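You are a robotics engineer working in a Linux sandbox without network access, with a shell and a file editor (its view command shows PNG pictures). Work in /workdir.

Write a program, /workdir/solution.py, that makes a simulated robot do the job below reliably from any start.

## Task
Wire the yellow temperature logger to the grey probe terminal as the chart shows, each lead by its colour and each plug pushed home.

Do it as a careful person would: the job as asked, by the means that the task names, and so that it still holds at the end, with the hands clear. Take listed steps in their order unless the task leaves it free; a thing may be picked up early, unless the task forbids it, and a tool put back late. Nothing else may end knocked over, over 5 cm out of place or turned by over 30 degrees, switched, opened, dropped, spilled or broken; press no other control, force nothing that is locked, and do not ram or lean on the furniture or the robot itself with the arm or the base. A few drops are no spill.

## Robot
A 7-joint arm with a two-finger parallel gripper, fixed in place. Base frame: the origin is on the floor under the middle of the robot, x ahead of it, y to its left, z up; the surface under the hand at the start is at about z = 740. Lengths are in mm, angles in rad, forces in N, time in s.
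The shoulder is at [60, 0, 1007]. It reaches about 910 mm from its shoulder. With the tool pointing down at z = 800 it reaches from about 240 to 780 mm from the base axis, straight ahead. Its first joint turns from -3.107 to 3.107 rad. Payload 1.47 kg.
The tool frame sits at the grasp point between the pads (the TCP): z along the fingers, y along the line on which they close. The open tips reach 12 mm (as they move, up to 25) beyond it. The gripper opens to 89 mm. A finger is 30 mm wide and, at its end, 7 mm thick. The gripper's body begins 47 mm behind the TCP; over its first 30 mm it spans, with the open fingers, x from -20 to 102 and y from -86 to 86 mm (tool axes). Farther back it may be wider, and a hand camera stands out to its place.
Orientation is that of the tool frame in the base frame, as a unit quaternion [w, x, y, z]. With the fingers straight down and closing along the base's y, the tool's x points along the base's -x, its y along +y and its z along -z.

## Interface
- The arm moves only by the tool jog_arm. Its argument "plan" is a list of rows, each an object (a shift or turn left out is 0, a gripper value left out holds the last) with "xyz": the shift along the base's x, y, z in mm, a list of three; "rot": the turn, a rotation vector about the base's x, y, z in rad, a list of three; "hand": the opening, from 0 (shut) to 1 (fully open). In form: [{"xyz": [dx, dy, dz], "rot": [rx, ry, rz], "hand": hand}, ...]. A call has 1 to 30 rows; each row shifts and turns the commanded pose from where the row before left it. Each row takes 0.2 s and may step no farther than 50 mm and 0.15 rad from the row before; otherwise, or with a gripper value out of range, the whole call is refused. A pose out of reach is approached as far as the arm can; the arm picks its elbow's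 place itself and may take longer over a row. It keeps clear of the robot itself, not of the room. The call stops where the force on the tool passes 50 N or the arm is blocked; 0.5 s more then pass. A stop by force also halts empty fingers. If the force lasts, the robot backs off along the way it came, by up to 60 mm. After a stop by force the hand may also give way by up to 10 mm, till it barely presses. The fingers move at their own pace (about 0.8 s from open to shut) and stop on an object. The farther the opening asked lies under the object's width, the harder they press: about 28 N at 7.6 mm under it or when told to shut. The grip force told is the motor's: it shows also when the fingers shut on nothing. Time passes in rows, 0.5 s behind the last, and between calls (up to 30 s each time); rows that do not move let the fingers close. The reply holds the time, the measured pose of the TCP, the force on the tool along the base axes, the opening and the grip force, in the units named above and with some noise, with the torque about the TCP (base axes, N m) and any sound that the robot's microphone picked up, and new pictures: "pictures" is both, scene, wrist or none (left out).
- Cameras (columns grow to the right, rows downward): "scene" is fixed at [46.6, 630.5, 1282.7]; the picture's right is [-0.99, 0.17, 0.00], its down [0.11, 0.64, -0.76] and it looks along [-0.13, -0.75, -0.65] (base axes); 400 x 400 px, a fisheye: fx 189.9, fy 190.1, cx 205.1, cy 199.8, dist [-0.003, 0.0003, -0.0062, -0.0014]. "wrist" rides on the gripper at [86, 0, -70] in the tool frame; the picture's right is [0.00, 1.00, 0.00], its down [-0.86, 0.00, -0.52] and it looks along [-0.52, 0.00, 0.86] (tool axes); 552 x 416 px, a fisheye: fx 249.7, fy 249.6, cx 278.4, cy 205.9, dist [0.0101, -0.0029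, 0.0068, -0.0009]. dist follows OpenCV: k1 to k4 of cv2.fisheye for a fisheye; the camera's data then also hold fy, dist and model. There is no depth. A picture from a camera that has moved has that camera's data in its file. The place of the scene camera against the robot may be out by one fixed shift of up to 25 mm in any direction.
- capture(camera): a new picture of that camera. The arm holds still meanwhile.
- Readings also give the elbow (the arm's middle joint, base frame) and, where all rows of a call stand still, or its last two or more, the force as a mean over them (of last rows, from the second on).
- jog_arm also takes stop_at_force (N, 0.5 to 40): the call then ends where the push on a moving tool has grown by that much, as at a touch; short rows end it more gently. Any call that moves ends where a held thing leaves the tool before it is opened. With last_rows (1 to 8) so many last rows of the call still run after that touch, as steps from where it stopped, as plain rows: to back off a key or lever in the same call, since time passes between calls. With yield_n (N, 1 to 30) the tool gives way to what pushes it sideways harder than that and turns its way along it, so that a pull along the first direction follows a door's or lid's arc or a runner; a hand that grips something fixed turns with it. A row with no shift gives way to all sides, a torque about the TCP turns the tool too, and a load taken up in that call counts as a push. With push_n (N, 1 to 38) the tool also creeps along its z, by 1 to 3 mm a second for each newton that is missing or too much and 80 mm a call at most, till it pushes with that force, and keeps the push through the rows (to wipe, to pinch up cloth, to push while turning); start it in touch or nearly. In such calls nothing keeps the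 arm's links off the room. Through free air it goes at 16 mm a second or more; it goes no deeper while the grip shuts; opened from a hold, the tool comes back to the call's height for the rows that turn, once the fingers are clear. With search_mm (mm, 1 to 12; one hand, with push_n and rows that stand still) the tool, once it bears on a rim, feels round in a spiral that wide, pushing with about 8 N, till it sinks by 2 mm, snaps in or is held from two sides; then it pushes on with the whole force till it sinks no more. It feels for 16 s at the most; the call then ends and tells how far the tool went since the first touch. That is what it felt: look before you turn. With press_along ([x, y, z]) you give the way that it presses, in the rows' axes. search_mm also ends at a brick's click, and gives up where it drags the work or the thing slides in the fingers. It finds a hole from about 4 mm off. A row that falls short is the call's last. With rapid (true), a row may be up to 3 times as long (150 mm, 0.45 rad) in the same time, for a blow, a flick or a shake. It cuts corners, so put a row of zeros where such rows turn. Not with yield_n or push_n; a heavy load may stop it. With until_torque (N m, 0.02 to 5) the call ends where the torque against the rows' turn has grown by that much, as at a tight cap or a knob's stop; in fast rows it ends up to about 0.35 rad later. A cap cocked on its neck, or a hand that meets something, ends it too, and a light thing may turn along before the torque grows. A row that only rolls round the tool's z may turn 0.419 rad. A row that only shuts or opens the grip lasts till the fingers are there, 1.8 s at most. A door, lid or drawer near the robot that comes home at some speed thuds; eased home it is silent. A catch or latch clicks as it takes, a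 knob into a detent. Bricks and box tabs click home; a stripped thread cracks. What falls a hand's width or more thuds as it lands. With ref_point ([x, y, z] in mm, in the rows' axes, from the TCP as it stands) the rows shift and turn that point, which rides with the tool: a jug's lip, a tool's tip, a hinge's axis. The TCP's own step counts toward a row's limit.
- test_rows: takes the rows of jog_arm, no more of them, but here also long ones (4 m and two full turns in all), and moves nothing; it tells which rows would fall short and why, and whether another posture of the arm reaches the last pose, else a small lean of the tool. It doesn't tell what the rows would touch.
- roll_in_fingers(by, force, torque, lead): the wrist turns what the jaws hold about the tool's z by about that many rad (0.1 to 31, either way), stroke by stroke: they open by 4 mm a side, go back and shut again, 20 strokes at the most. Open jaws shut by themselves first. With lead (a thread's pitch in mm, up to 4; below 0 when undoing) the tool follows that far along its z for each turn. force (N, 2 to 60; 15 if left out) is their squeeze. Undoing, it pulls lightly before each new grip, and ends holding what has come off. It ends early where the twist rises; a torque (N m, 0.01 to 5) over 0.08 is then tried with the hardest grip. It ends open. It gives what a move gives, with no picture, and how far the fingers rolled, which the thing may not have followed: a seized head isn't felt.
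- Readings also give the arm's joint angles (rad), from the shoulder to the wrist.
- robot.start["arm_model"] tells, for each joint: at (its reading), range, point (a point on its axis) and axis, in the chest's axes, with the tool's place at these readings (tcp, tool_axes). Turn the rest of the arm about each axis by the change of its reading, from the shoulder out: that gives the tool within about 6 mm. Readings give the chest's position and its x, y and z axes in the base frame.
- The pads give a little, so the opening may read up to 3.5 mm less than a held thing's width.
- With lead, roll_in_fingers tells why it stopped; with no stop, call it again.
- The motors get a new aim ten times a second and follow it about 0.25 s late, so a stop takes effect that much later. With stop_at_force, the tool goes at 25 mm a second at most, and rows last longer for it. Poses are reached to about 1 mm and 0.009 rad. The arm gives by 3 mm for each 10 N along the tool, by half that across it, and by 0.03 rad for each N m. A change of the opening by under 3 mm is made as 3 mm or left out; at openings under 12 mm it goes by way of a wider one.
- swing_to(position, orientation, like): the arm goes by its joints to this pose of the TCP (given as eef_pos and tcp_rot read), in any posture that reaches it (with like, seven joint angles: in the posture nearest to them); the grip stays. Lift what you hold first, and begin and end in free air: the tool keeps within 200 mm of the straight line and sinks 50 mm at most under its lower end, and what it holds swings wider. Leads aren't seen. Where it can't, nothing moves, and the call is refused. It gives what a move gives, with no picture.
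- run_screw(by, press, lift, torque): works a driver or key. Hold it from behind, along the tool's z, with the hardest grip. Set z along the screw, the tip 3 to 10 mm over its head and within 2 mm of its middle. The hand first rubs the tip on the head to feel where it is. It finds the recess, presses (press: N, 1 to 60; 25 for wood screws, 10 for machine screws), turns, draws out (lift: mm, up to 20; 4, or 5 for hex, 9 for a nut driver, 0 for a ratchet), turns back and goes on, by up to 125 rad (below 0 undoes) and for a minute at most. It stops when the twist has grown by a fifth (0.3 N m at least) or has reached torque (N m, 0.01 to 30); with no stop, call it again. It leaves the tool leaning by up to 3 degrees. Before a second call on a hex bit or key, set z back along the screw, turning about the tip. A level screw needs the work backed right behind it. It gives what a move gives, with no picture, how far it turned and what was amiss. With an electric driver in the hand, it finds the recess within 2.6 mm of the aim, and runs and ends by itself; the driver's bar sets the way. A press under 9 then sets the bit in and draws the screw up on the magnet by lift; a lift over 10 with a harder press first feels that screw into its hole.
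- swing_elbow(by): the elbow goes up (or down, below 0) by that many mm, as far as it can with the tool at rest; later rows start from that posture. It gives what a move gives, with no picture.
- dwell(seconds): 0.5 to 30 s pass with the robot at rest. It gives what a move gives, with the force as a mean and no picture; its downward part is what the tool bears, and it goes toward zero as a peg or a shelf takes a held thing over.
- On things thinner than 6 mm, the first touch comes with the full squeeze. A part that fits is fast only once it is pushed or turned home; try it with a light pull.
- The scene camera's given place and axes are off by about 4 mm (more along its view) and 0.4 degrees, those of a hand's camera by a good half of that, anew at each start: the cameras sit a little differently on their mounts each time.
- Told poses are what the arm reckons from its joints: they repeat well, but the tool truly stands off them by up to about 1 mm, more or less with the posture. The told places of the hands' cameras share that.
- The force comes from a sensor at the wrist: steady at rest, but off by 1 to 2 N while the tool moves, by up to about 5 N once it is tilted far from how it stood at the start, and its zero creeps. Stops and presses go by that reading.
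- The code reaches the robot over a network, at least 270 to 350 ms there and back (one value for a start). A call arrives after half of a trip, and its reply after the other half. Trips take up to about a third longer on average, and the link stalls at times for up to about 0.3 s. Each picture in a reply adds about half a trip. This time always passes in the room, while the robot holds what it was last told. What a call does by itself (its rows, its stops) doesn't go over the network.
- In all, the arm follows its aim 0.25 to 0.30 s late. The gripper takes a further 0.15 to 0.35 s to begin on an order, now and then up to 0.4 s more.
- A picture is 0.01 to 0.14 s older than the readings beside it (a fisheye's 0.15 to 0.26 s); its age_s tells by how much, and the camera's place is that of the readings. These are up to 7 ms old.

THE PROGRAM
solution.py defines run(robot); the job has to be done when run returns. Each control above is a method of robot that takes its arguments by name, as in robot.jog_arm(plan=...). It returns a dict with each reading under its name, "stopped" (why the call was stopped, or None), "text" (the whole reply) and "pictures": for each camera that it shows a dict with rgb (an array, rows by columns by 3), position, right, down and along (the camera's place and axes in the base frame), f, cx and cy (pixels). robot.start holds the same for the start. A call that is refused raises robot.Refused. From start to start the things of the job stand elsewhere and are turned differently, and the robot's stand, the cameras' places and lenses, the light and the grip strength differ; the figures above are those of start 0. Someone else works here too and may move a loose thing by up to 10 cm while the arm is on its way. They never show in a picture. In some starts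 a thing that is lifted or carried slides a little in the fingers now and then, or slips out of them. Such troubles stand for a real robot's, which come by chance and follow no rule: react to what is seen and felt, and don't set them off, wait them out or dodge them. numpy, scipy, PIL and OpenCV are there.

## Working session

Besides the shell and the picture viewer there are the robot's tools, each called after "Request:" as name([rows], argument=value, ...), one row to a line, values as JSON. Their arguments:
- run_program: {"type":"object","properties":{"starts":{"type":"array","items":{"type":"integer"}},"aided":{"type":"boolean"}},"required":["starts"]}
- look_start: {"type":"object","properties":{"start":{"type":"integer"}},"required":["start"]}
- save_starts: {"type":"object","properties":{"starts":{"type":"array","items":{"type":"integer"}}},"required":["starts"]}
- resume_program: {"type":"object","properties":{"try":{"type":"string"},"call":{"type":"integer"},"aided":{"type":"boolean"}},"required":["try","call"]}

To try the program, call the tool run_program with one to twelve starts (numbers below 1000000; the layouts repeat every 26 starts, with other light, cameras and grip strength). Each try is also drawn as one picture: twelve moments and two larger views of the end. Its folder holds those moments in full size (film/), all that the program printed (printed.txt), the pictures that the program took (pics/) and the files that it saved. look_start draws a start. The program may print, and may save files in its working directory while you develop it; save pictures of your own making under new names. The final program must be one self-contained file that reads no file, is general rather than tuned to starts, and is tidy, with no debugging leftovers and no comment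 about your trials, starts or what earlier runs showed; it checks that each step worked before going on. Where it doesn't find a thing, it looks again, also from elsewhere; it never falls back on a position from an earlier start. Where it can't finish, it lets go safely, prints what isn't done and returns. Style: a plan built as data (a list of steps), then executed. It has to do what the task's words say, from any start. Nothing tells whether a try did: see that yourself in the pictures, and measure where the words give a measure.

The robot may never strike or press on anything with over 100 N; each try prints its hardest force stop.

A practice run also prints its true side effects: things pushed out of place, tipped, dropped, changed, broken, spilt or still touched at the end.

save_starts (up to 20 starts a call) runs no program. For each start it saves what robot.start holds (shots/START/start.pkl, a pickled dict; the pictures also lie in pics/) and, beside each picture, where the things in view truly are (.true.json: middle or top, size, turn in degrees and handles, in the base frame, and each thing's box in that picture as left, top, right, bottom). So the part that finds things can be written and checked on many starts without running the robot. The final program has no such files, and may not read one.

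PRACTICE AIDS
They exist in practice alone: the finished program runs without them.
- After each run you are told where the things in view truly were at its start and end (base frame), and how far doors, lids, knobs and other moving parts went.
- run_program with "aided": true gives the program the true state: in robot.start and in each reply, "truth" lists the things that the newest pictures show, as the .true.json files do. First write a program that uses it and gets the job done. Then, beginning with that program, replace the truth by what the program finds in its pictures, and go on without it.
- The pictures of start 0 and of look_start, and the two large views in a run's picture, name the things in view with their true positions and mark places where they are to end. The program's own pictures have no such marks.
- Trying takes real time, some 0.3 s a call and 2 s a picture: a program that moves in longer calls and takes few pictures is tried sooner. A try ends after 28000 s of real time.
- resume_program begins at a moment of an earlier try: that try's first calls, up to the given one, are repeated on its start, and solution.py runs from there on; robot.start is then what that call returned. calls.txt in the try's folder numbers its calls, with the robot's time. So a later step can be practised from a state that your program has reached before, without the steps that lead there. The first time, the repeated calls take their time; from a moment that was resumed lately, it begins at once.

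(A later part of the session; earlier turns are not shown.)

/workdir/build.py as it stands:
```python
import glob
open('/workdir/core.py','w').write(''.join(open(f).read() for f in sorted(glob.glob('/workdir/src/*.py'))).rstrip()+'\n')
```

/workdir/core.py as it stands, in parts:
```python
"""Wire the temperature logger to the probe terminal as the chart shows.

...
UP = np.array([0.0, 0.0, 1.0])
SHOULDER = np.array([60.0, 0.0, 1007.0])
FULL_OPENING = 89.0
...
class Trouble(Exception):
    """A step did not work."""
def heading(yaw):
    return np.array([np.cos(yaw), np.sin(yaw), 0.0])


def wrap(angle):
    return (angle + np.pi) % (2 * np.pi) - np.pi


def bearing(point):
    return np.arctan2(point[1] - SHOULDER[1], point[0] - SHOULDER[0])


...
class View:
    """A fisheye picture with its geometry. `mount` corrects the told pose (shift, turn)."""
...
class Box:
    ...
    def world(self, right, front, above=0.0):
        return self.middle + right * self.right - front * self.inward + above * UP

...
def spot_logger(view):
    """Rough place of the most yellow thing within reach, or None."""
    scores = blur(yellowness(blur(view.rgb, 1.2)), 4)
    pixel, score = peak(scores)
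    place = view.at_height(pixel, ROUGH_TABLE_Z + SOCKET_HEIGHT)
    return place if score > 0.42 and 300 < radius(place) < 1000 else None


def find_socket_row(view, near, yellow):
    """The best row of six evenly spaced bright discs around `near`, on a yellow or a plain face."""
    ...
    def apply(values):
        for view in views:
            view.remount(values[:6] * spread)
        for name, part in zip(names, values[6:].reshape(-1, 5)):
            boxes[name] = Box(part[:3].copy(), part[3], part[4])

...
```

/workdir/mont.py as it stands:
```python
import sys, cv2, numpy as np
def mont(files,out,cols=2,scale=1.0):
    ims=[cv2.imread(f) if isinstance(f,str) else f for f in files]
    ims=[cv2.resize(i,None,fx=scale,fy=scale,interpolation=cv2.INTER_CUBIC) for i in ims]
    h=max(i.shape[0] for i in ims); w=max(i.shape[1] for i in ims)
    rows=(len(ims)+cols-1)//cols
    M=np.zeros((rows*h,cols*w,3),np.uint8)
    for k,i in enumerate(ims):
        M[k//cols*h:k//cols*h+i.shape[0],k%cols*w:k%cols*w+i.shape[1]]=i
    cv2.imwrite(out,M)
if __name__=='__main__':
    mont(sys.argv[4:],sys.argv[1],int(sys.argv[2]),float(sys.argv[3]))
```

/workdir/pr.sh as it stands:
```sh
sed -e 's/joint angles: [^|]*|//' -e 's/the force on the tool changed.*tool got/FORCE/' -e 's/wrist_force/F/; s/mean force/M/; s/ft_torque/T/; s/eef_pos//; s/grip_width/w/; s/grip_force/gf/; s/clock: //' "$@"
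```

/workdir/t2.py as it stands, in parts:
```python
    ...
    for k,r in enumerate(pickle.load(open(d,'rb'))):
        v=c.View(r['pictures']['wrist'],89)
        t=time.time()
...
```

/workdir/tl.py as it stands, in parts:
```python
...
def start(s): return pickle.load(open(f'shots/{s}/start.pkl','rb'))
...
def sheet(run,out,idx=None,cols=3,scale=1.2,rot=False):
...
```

View /workdir/v/a.png

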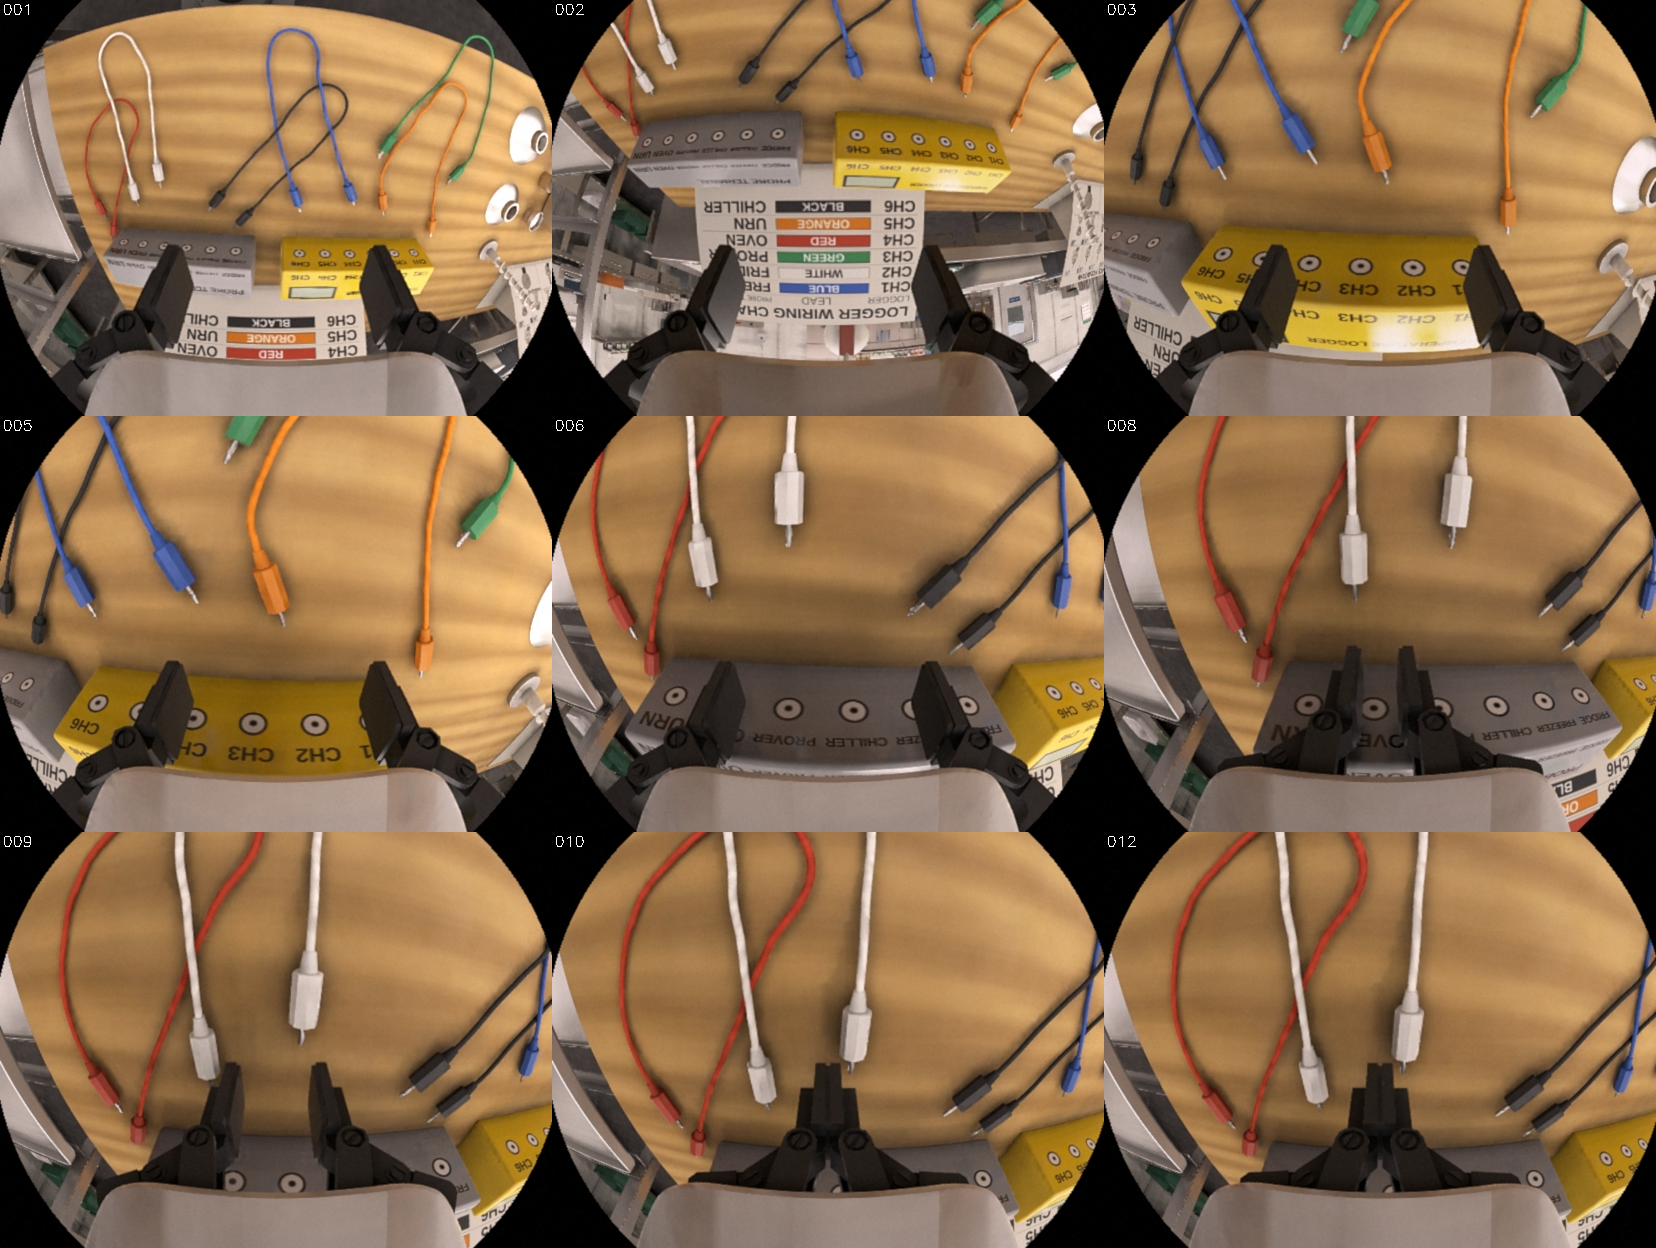

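View /workdir/v/b.png

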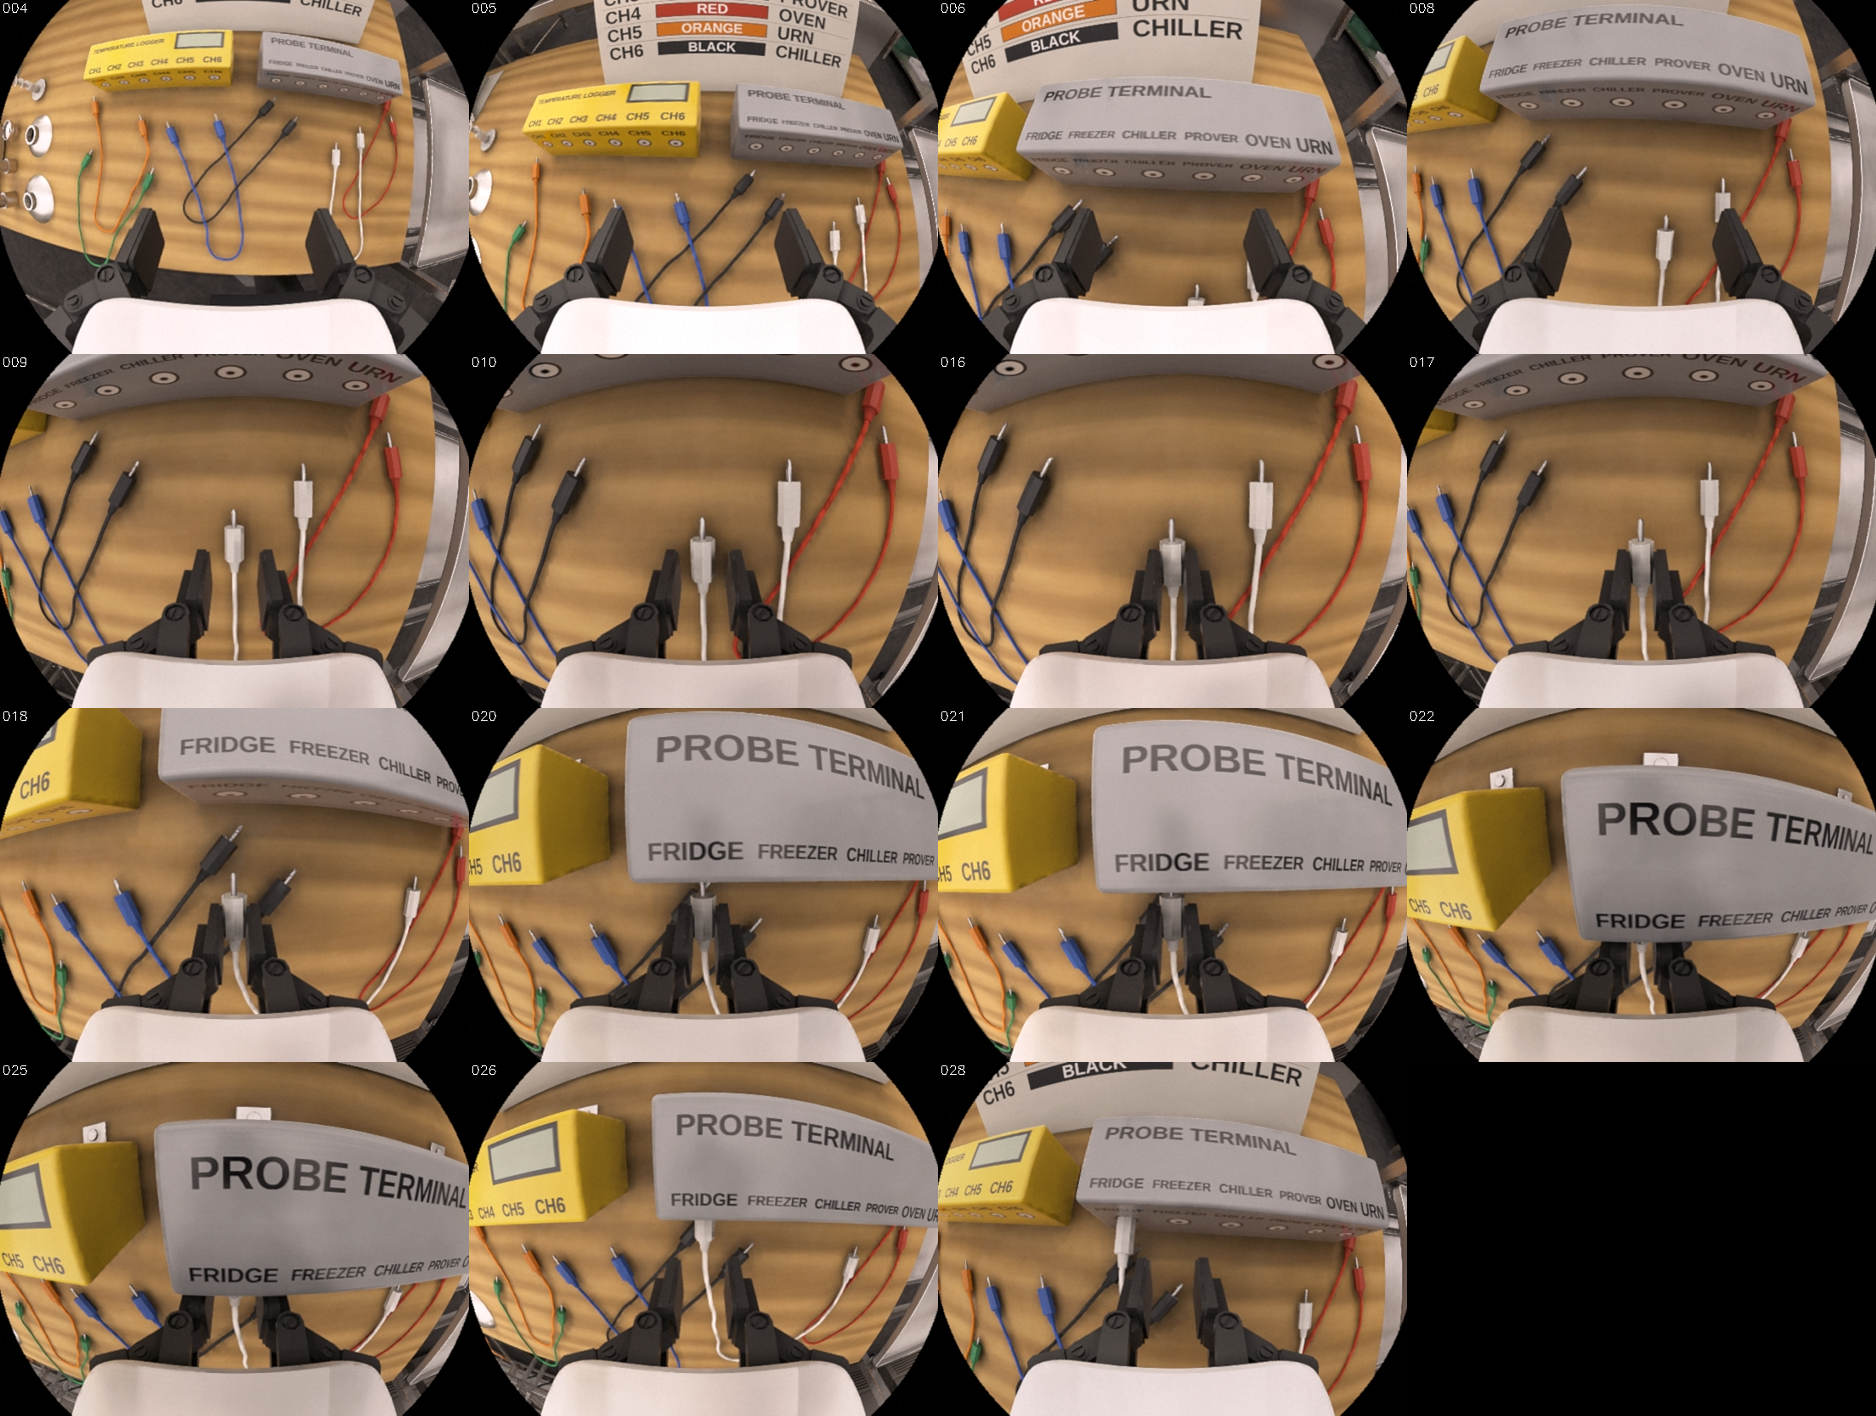

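```bash
cd /workdir; cat > src/30_arm.py <<'EOF'
# ---------------------------------------------------------------- arm

def attitude(pose):
    return Rotation.from_euler("ZYX", [pose[3], -pose[4], pose[5] + np.pi])


def leaning(position, yaw, lean, toward):
    """A pose whose fingers lean toward a heading."""
    turn = Rotation.from_rotvec(lean * heading(toward - np.pi / 2)) * Rotation.from_euler("z", yaw)
    new_yaw, pitch, roll = turn.as_euler("ZYX")
    return np.array([*position, yaw + wrap(new_yaw - yaw), -pitch, roll])


def shifted(pose, shift):
    return pose + np.append(shift, np.zeros(3))


def posture(pose):
    """How much farther the arm could stretch (mm) and how far its wrist is from straight (rad)."""
    upper, fore, wrist_offset, hand = 297.7, 351.2, 76.0, 247.0
    axis = attitude(pose).apply(UP)
    flange = pose[:3] - hand * axis - SHOULDER
    across = flange - (flange @ axis) * axis
    wrist = flange - wrist_offset * across / np.linalg.norm(across)
    span = np.linalg.norm(wrist)
    corner = np.arccos(np.clip((fore ** 2 + span ** 2 - upper ** 2) / (2 * fore * span), -1, 1))
    forearm_lean = np.arccos(-wrist[2] / span) - corner - 0.222
    hand_lean = np.arctan2(axis[:2] @ wrist[:2] / np.linalg.norm(wrist[:2]), -axis[2])
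    return upper + fore - span, forearm_lean - hand_lean


class Arm:
    """Moves the tool to poses, always starting from the last reading."""

    def __init__(self, robot):
        self.robot = robot
        self.mount = np.zeros(6)
        self.pose = np.zeros(6)
        self.pose[3] = bearing(robot.start["eef_pos"]) - robot.start["joint angles"][6]
        self.note(robot.start)

    def note(self, reply, yaw_near=None):
        turn = Rotation.from_quat(np.roll(reply["tcp_rot"], -1)) * Rotation.from_euler("x", np.pi)
        yaw, pitch, roll = turn.as_euler("ZYX")
        near = self.pose[3] if yaw_near is None else yaw_near
        self.pose = np.array([*reply["eef_pos"], near + wrap(yaw - near), -pitch, roll])
        self.reply = reply
        return reply

    @property
    def opening(self):
        return self.reply["grip_width"]

    @property
    def force(self):
        return np.array(self.reply.get("mean force", self.reply["wrist_force"]))

    def jog(self, rows, yaw_near=None, **options):
        return self.note(self.robot.jog_arm(plan=rows, **options), yaw_near)

    def move(self, *poses, step=40.0, turn=0.14, opening=None, **options):
        """Go through the poses. Returns False where a stop ended the move."""
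        path = [self.pose]
        for pose in poses:
            change = pose - path[-1]
            count = max(np.linalg.norm(change[:3]) / step, np.abs(change[3:]).sum() / turn, 1)
            path += list(np.linspace(path[-1], pose, int(np.ceil(count)) + 1)[1:])
        rows = [{"xyz": (b - a)[:3].tolist(), "rot": (attitude(b) * attitude(a).inv()).as_rotvec().tolist()}
                for a, b in zip(path, path[1:])]
        if opening is not None:
            rows[0]["hand"] = opening / FULL_OPENING
        for first in range(0, len(rows), 20):
            part = rows[first:first + 20]
            if self.jog(part + [{}], path[first + len(part) // 2][3], **options)["stopped"]:
                return False
        return True

    def go(self, *poses, **options):
        """Go through poses in free air."""
        if not self.move(*poses, **options) or np.linalg.norm(self.pose[:3] - poses[-1][:3]) > 20:
            raise Trouble(f"the arm did not get to {np.round(poses[-1][:3])}: {self.reply['stopped']}")

    def grip(self, opening):
        self.jog([{"hand": opening / FULL_OPENING}, {}, {}])

    def look(self):
        return View(self.robot.capture(camera="wrist")["pictures"]["wrist"], self.opening, self.mount)
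EOF
python3 build.py
cat > solution.py <<'EOF'
import sys; sys.path.insert(0,'/workdir')
from core import *
import pickle, time
np.set_printoptions(suppress=True,precision=2,linewidth=200)
def run(robot):
    arm=Arm(robot); log=[]; t0=time.time()
    def shot(tag):
        r=robot.capture(camera='wrist'); p=r['pictures']['wrist']
        log.append(dict(tag=tag,pic=p,opening=arm.opening,pose=arm.pose,joints=arm.reply['joint angles'],truth=r.get('truth')))
        return View(p,arm.opening,arm.mount)
    try:
        v=View(robot.start['pictures']['wrist'],89)
        L=spot_logger(v)
        side=np.sign(arm.pose[3]-bearing(arm.pose))
        def back(p,lean,toward):
            b=bearing(p); yaw=b+side*np.clip(side*(toward+side*np.pi-b),2.0,2.8)
            return leaning(p,yaw,lean,toward)
        b=bearing(L); p=L-230*heading(b); p[2]=960
        arm.go(back(p,.25,b))
        v=shot('first')
        L=spot_logger(v)
        lg=find_socket_row(v,L,True)
        if lg is None:
            print('no logger at first')
            b=bearing(L); p=L-150*heading(b); p[2]=890
            arm.go(back(p,.25,b)); v=shot('second'); lg=find_socket_row(v,L,True)
        y=lg.yaw
        arm.go(back(lg.world(0,110,70),.25,y)); v=shot('logger')
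        arm.go(back(lg.world(150,110,70),.25,y)); v=shot('between')
        arm.go(back(lg.world(280,110,70),.25,y)); v=shot('terminal')
        arm.go(back(lg.world(200,10,285),.55,y)); v=shot('chart')
        p=lg.world(120,190,170)
        arm.go(back(p,0,y),np.array([*p,y,0,0]),opening=26)
        for u in (380,190,0,-190):
            arm.go(np.array([*lg.world(u,190,105),y,.3,0])); v=shot('leads')
        for u in (0,300):
            arm.go(np.array([*lg.world(u,60,105),y,.3,0])); v=shot('top')
    except Exception as e:
        print('ERR',repr(e))
    print(lg, time.time()-t0, 'j3',[round(l['joints'][2],1) for l in log],'j7',[round(l['joints'][6],1) for l in log])
    pickle.dump(dict(log=log,start=robot.start),open('log.pkl','wb'))
EOF
```

```text
(no output)
```

Request:
run_program(starts=[9,0], aided=true)

```text
start 9: the program ran to its end; ended at 40 s after 24 calls; force stops 0; side effects: none; picture: runs/013_start9/film.png
truly, at the start (base frame, mm): blue lead middle [121.0, 511.0, 750.0]; blue plug middle [174.0, 602.0, 753.0], turned -86.0 degrees; blue plug middle [249.0, 597.0, 753.0], turned -61.0 degrees; white lead middle [295.0, 279.0, 750.0]; white plug middle [382.0, 372.0, 753.0], turned -52.0 degrees; white plug middle [411.0, 366.0, 753.0], turned -53.0 degrees; green lead middle [-32.0, 588.0, 749.0]; green plug middle [49.0, 721.0, 753.0], turned -36.0 degrees; green plug middle [52.0, 666.0, 753.0], turned -34.0 degrees; red lead middle [483.0, 171.0, 740.0]; red plug middle [438.0, 307.0, 753.0], turned -2.0 degrees; red plug middle [588.0, 293.0, 754.0], turned -16.0 degrees; orange lead middle [61.0, 555.0, 749.0]; orange plug middle [92.0, 649.0, 753.0], turned -75.0 degrees; orange plug middle [203.0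, 641.0, 753.0], turned -66.0 degrees; black lead middle [204.0, 270.0, 749.0]
truly, at the end (base frame, mm): blue lead middle [121.0, 511.0, 750.0]; blue plug middle [174.0, 602.0, 753.0], turned -86.0 degrees; blue plug middle [249.0, 597.0, 753.0], turned -61.0 degrees; white lead middle [295.0, 279.0, 750.0]; white plug middle [382.0, 372.0, 753.0], turned -52.0 degrees; white plug middle [411.0, 366.0, 753.0], turned -53.0 degrees; green lead middle [-32.0, 588.0, 749.0]; green plug middle [49.0, 721.0, 753.0], turned -36.0 degrees; green plug middle [52.0, 666.0, 753.0], turned -34.0 degrees; red lead middle [483.0, 171.0, 740.0]; red plug middle [438.0, 307.0, 753.0], turned -2.0 degrees; red plug middle [588.0, 293.0, 754.0], turned -16.0 degrees; orange lead middle [61.0, 555.0, 749.0]; orange plug middle [92.0, 649.0, 753.0], turned -75.0 degrees; orange plug middle [203.0, 641.0, 753.0], turned -66.0 degrees; black lead middle [204.0, 270.0, 749.0]
Box(middle=array([220.12, 666.71, 783.  ]), yaw=np.float64(0.8094485080827898), pitch=np.float64(41.1655195521689)) 35.733548641204834 j3 [-0.2, -0.3, -0.3, -0.4, -0.3, -0.4, -0.0, 0.2, 0.2, 0.2, 0.1] j7 [-2.8, -2.4, -2.7, -2.8, -2.6, 0.0, 0.6, 1.1, 1.2, 0.9, 0.2]

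start 0: the program ran to its end; ended at 40 s after 24 calls; force stops 0; side effects: none; picture: runs/013_start0/film.png
truly, at the start (base frame, mm): blue lead middle [378.0, 183.0, 744.0]; blue plug middle [512.0, 191.0, 747.0], turned -72.0 degrees; blue plug middle [501.0, 240.0, 748.0], turned -71.0 degrees; white lead middle [569.0, -57.0, 743.0]; white plug middle [629.0, 81.0, 748.0], turned -17.0 degrees; white plug middle [698.0, -7.0, 748.0], turned -47.0 degrees; green lead middle [437.0, 340.0, 743.0]; green plug middle [374.0, 482.0, 748.0], turned 9.0 degrees; green plug middle [449.0, 463.0, 748.0], turned 26.0 degrees; red lead middle [615.0, -131.0, 743.0]; red plug middle [708.0, -24.0, 748.0], turned -35.0 degrees; red plug middle [749.0, -94.0, 748.0], turned -69.0 degrees; orange lead middle [528.0, 125.0, 744.0]; orange plug middle [573.0, 255.0, 748.0], turned -31.0 degrees; orange plug middle [618.0, 228.0, 748.0], turned -31.0 degrees; black lead middle [518.0, 61.0, 744.0]
truly, at the end (base frame, mm): blue lead middle [378.0, 183.0, 744.0]; blue plug middle [512.0, 191.0, 747.0], turned -72.0 degrees; blue plug middle [501.0, 240.0, 748.0], turned -71.0 degrees; white lead middle [569.0, -57.0, 743.0]; white plug middle [629.0, 81.0, 748.0], turned -17.0 degrees; green lead middle [437.0, 340.0, 743.0]; green plug middle [374.0, 482.0, 748.0], turned 9.0 degrees; green plug middle [449.0, 463.0, 748.0], turned 26.0 degrees; red lead middle [615.0, -131.0, 743.0]; red plug middle [749.0, -94.0, 748.0], turned -69.0 degrees; orange lead middle [528.0, 125.0, 744.0]; orange plug middle [573.0, 255.0, 748.0], turned -31.0 degrees; orange plug middle [618.0, 228.0, 748.0], turned -31.0 degrees; black lead middle [518.0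, 61.0, 744.0]; black plug middle [555.0, 170.0, 748.0], turned -32.0 degrees; black plug middle [627.0, 173.0, 748.0], turned -45.0 degrees
Box(middle=array([564.62, 355.17, 783.  ]), yaw=np.float64(0.775089250251205), pitch=np.float64(41.15580153514204)) 26.857505559921265 j3 [-0.1, -0.2, -0.2, -0.1, 0.0, -0.1, -0.1, 0.2, 0.6, 0.3, 0.2] j7 [-2.8, -3.0, -3.1, -3.1, -3.1, -1.2, -0.9, -0.4, 0.2, -0.2, -0.7]
```

```bash
cd /workdir; python3 -c "
from tl import *
sheet('013_start9','v/a.png',cols=4,scale=0.85)
"
```

```text
(no output)
```

View /workdir/v/a.png

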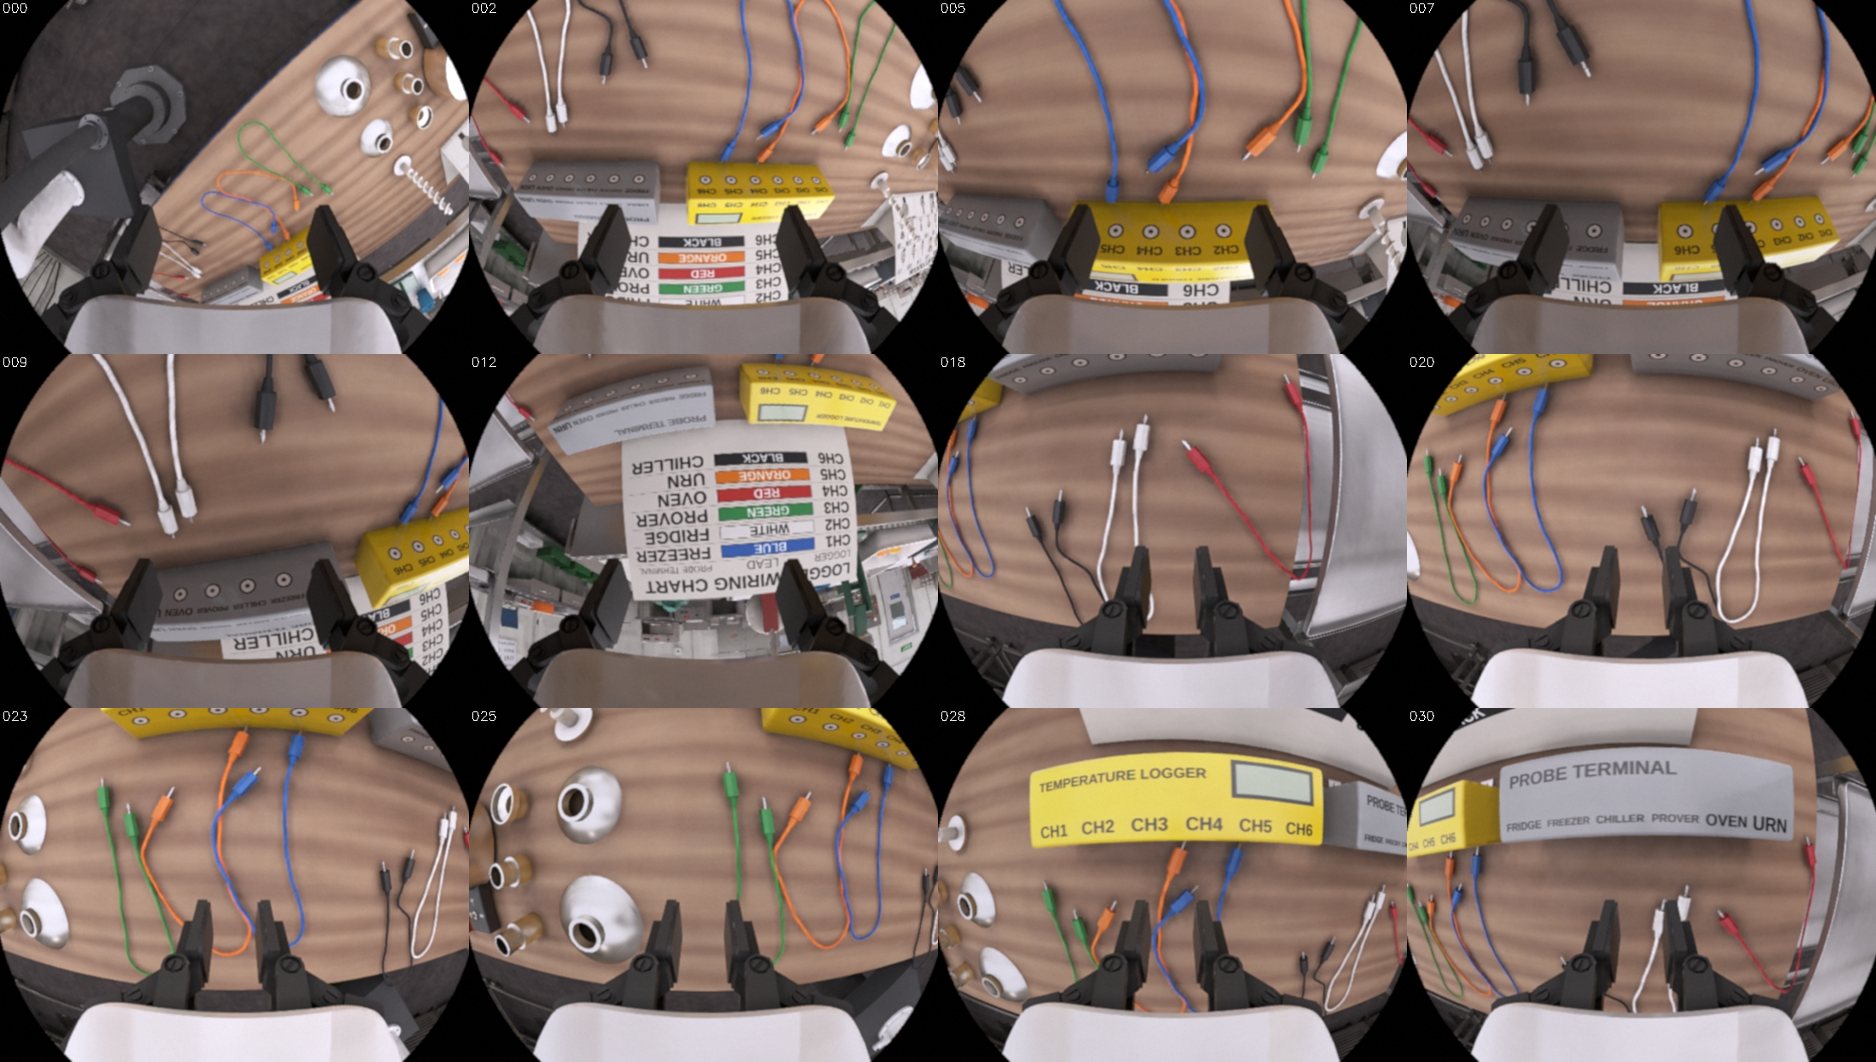

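```bash
cd /workdir; python3 - <<'EOF'
s=open('solution.py').read()
s=s.replace("2.0,2.8)","2.0,2.55)")
s=s.replace("""        arm.go(back(lg.world(0,110,70),.25,y)); v=shot('logger')
        arm.go(back(lg.world(150,110,70),.25,y)); v=shot('between')
        arm.go(back(lg.world(280,110,70),.25,y)); v=shot('terminal')
""","""        arm.go(back(lg.world(0,70,115),.35,y)); v=shot('logger')
        arm.go(back(lg.world(270,70,115),.35,y)); v=shot('terminal')
""").replace("lg.world(u,190,105)","lg.world(u,165,110)").replace("for u in (0,300):","for u in (300,):")
s=s.replace("""        for u in (380,190,0,-190):""","""        for u in (-190,0,190,380):""")
s=s.replace("print(lg, time.time()-t0, 'j3',[round(l['joints'][2],1) for l in log],'j7',[round(l['joints'][6],1) for l in log])","print('j3',max(abs(l['joints'][2]) for l in log),'j7',max(abs(l['joints'][6]) for l in log))")
open('solution.py','w').write(s)
EOF
```

```text
(no output)
```

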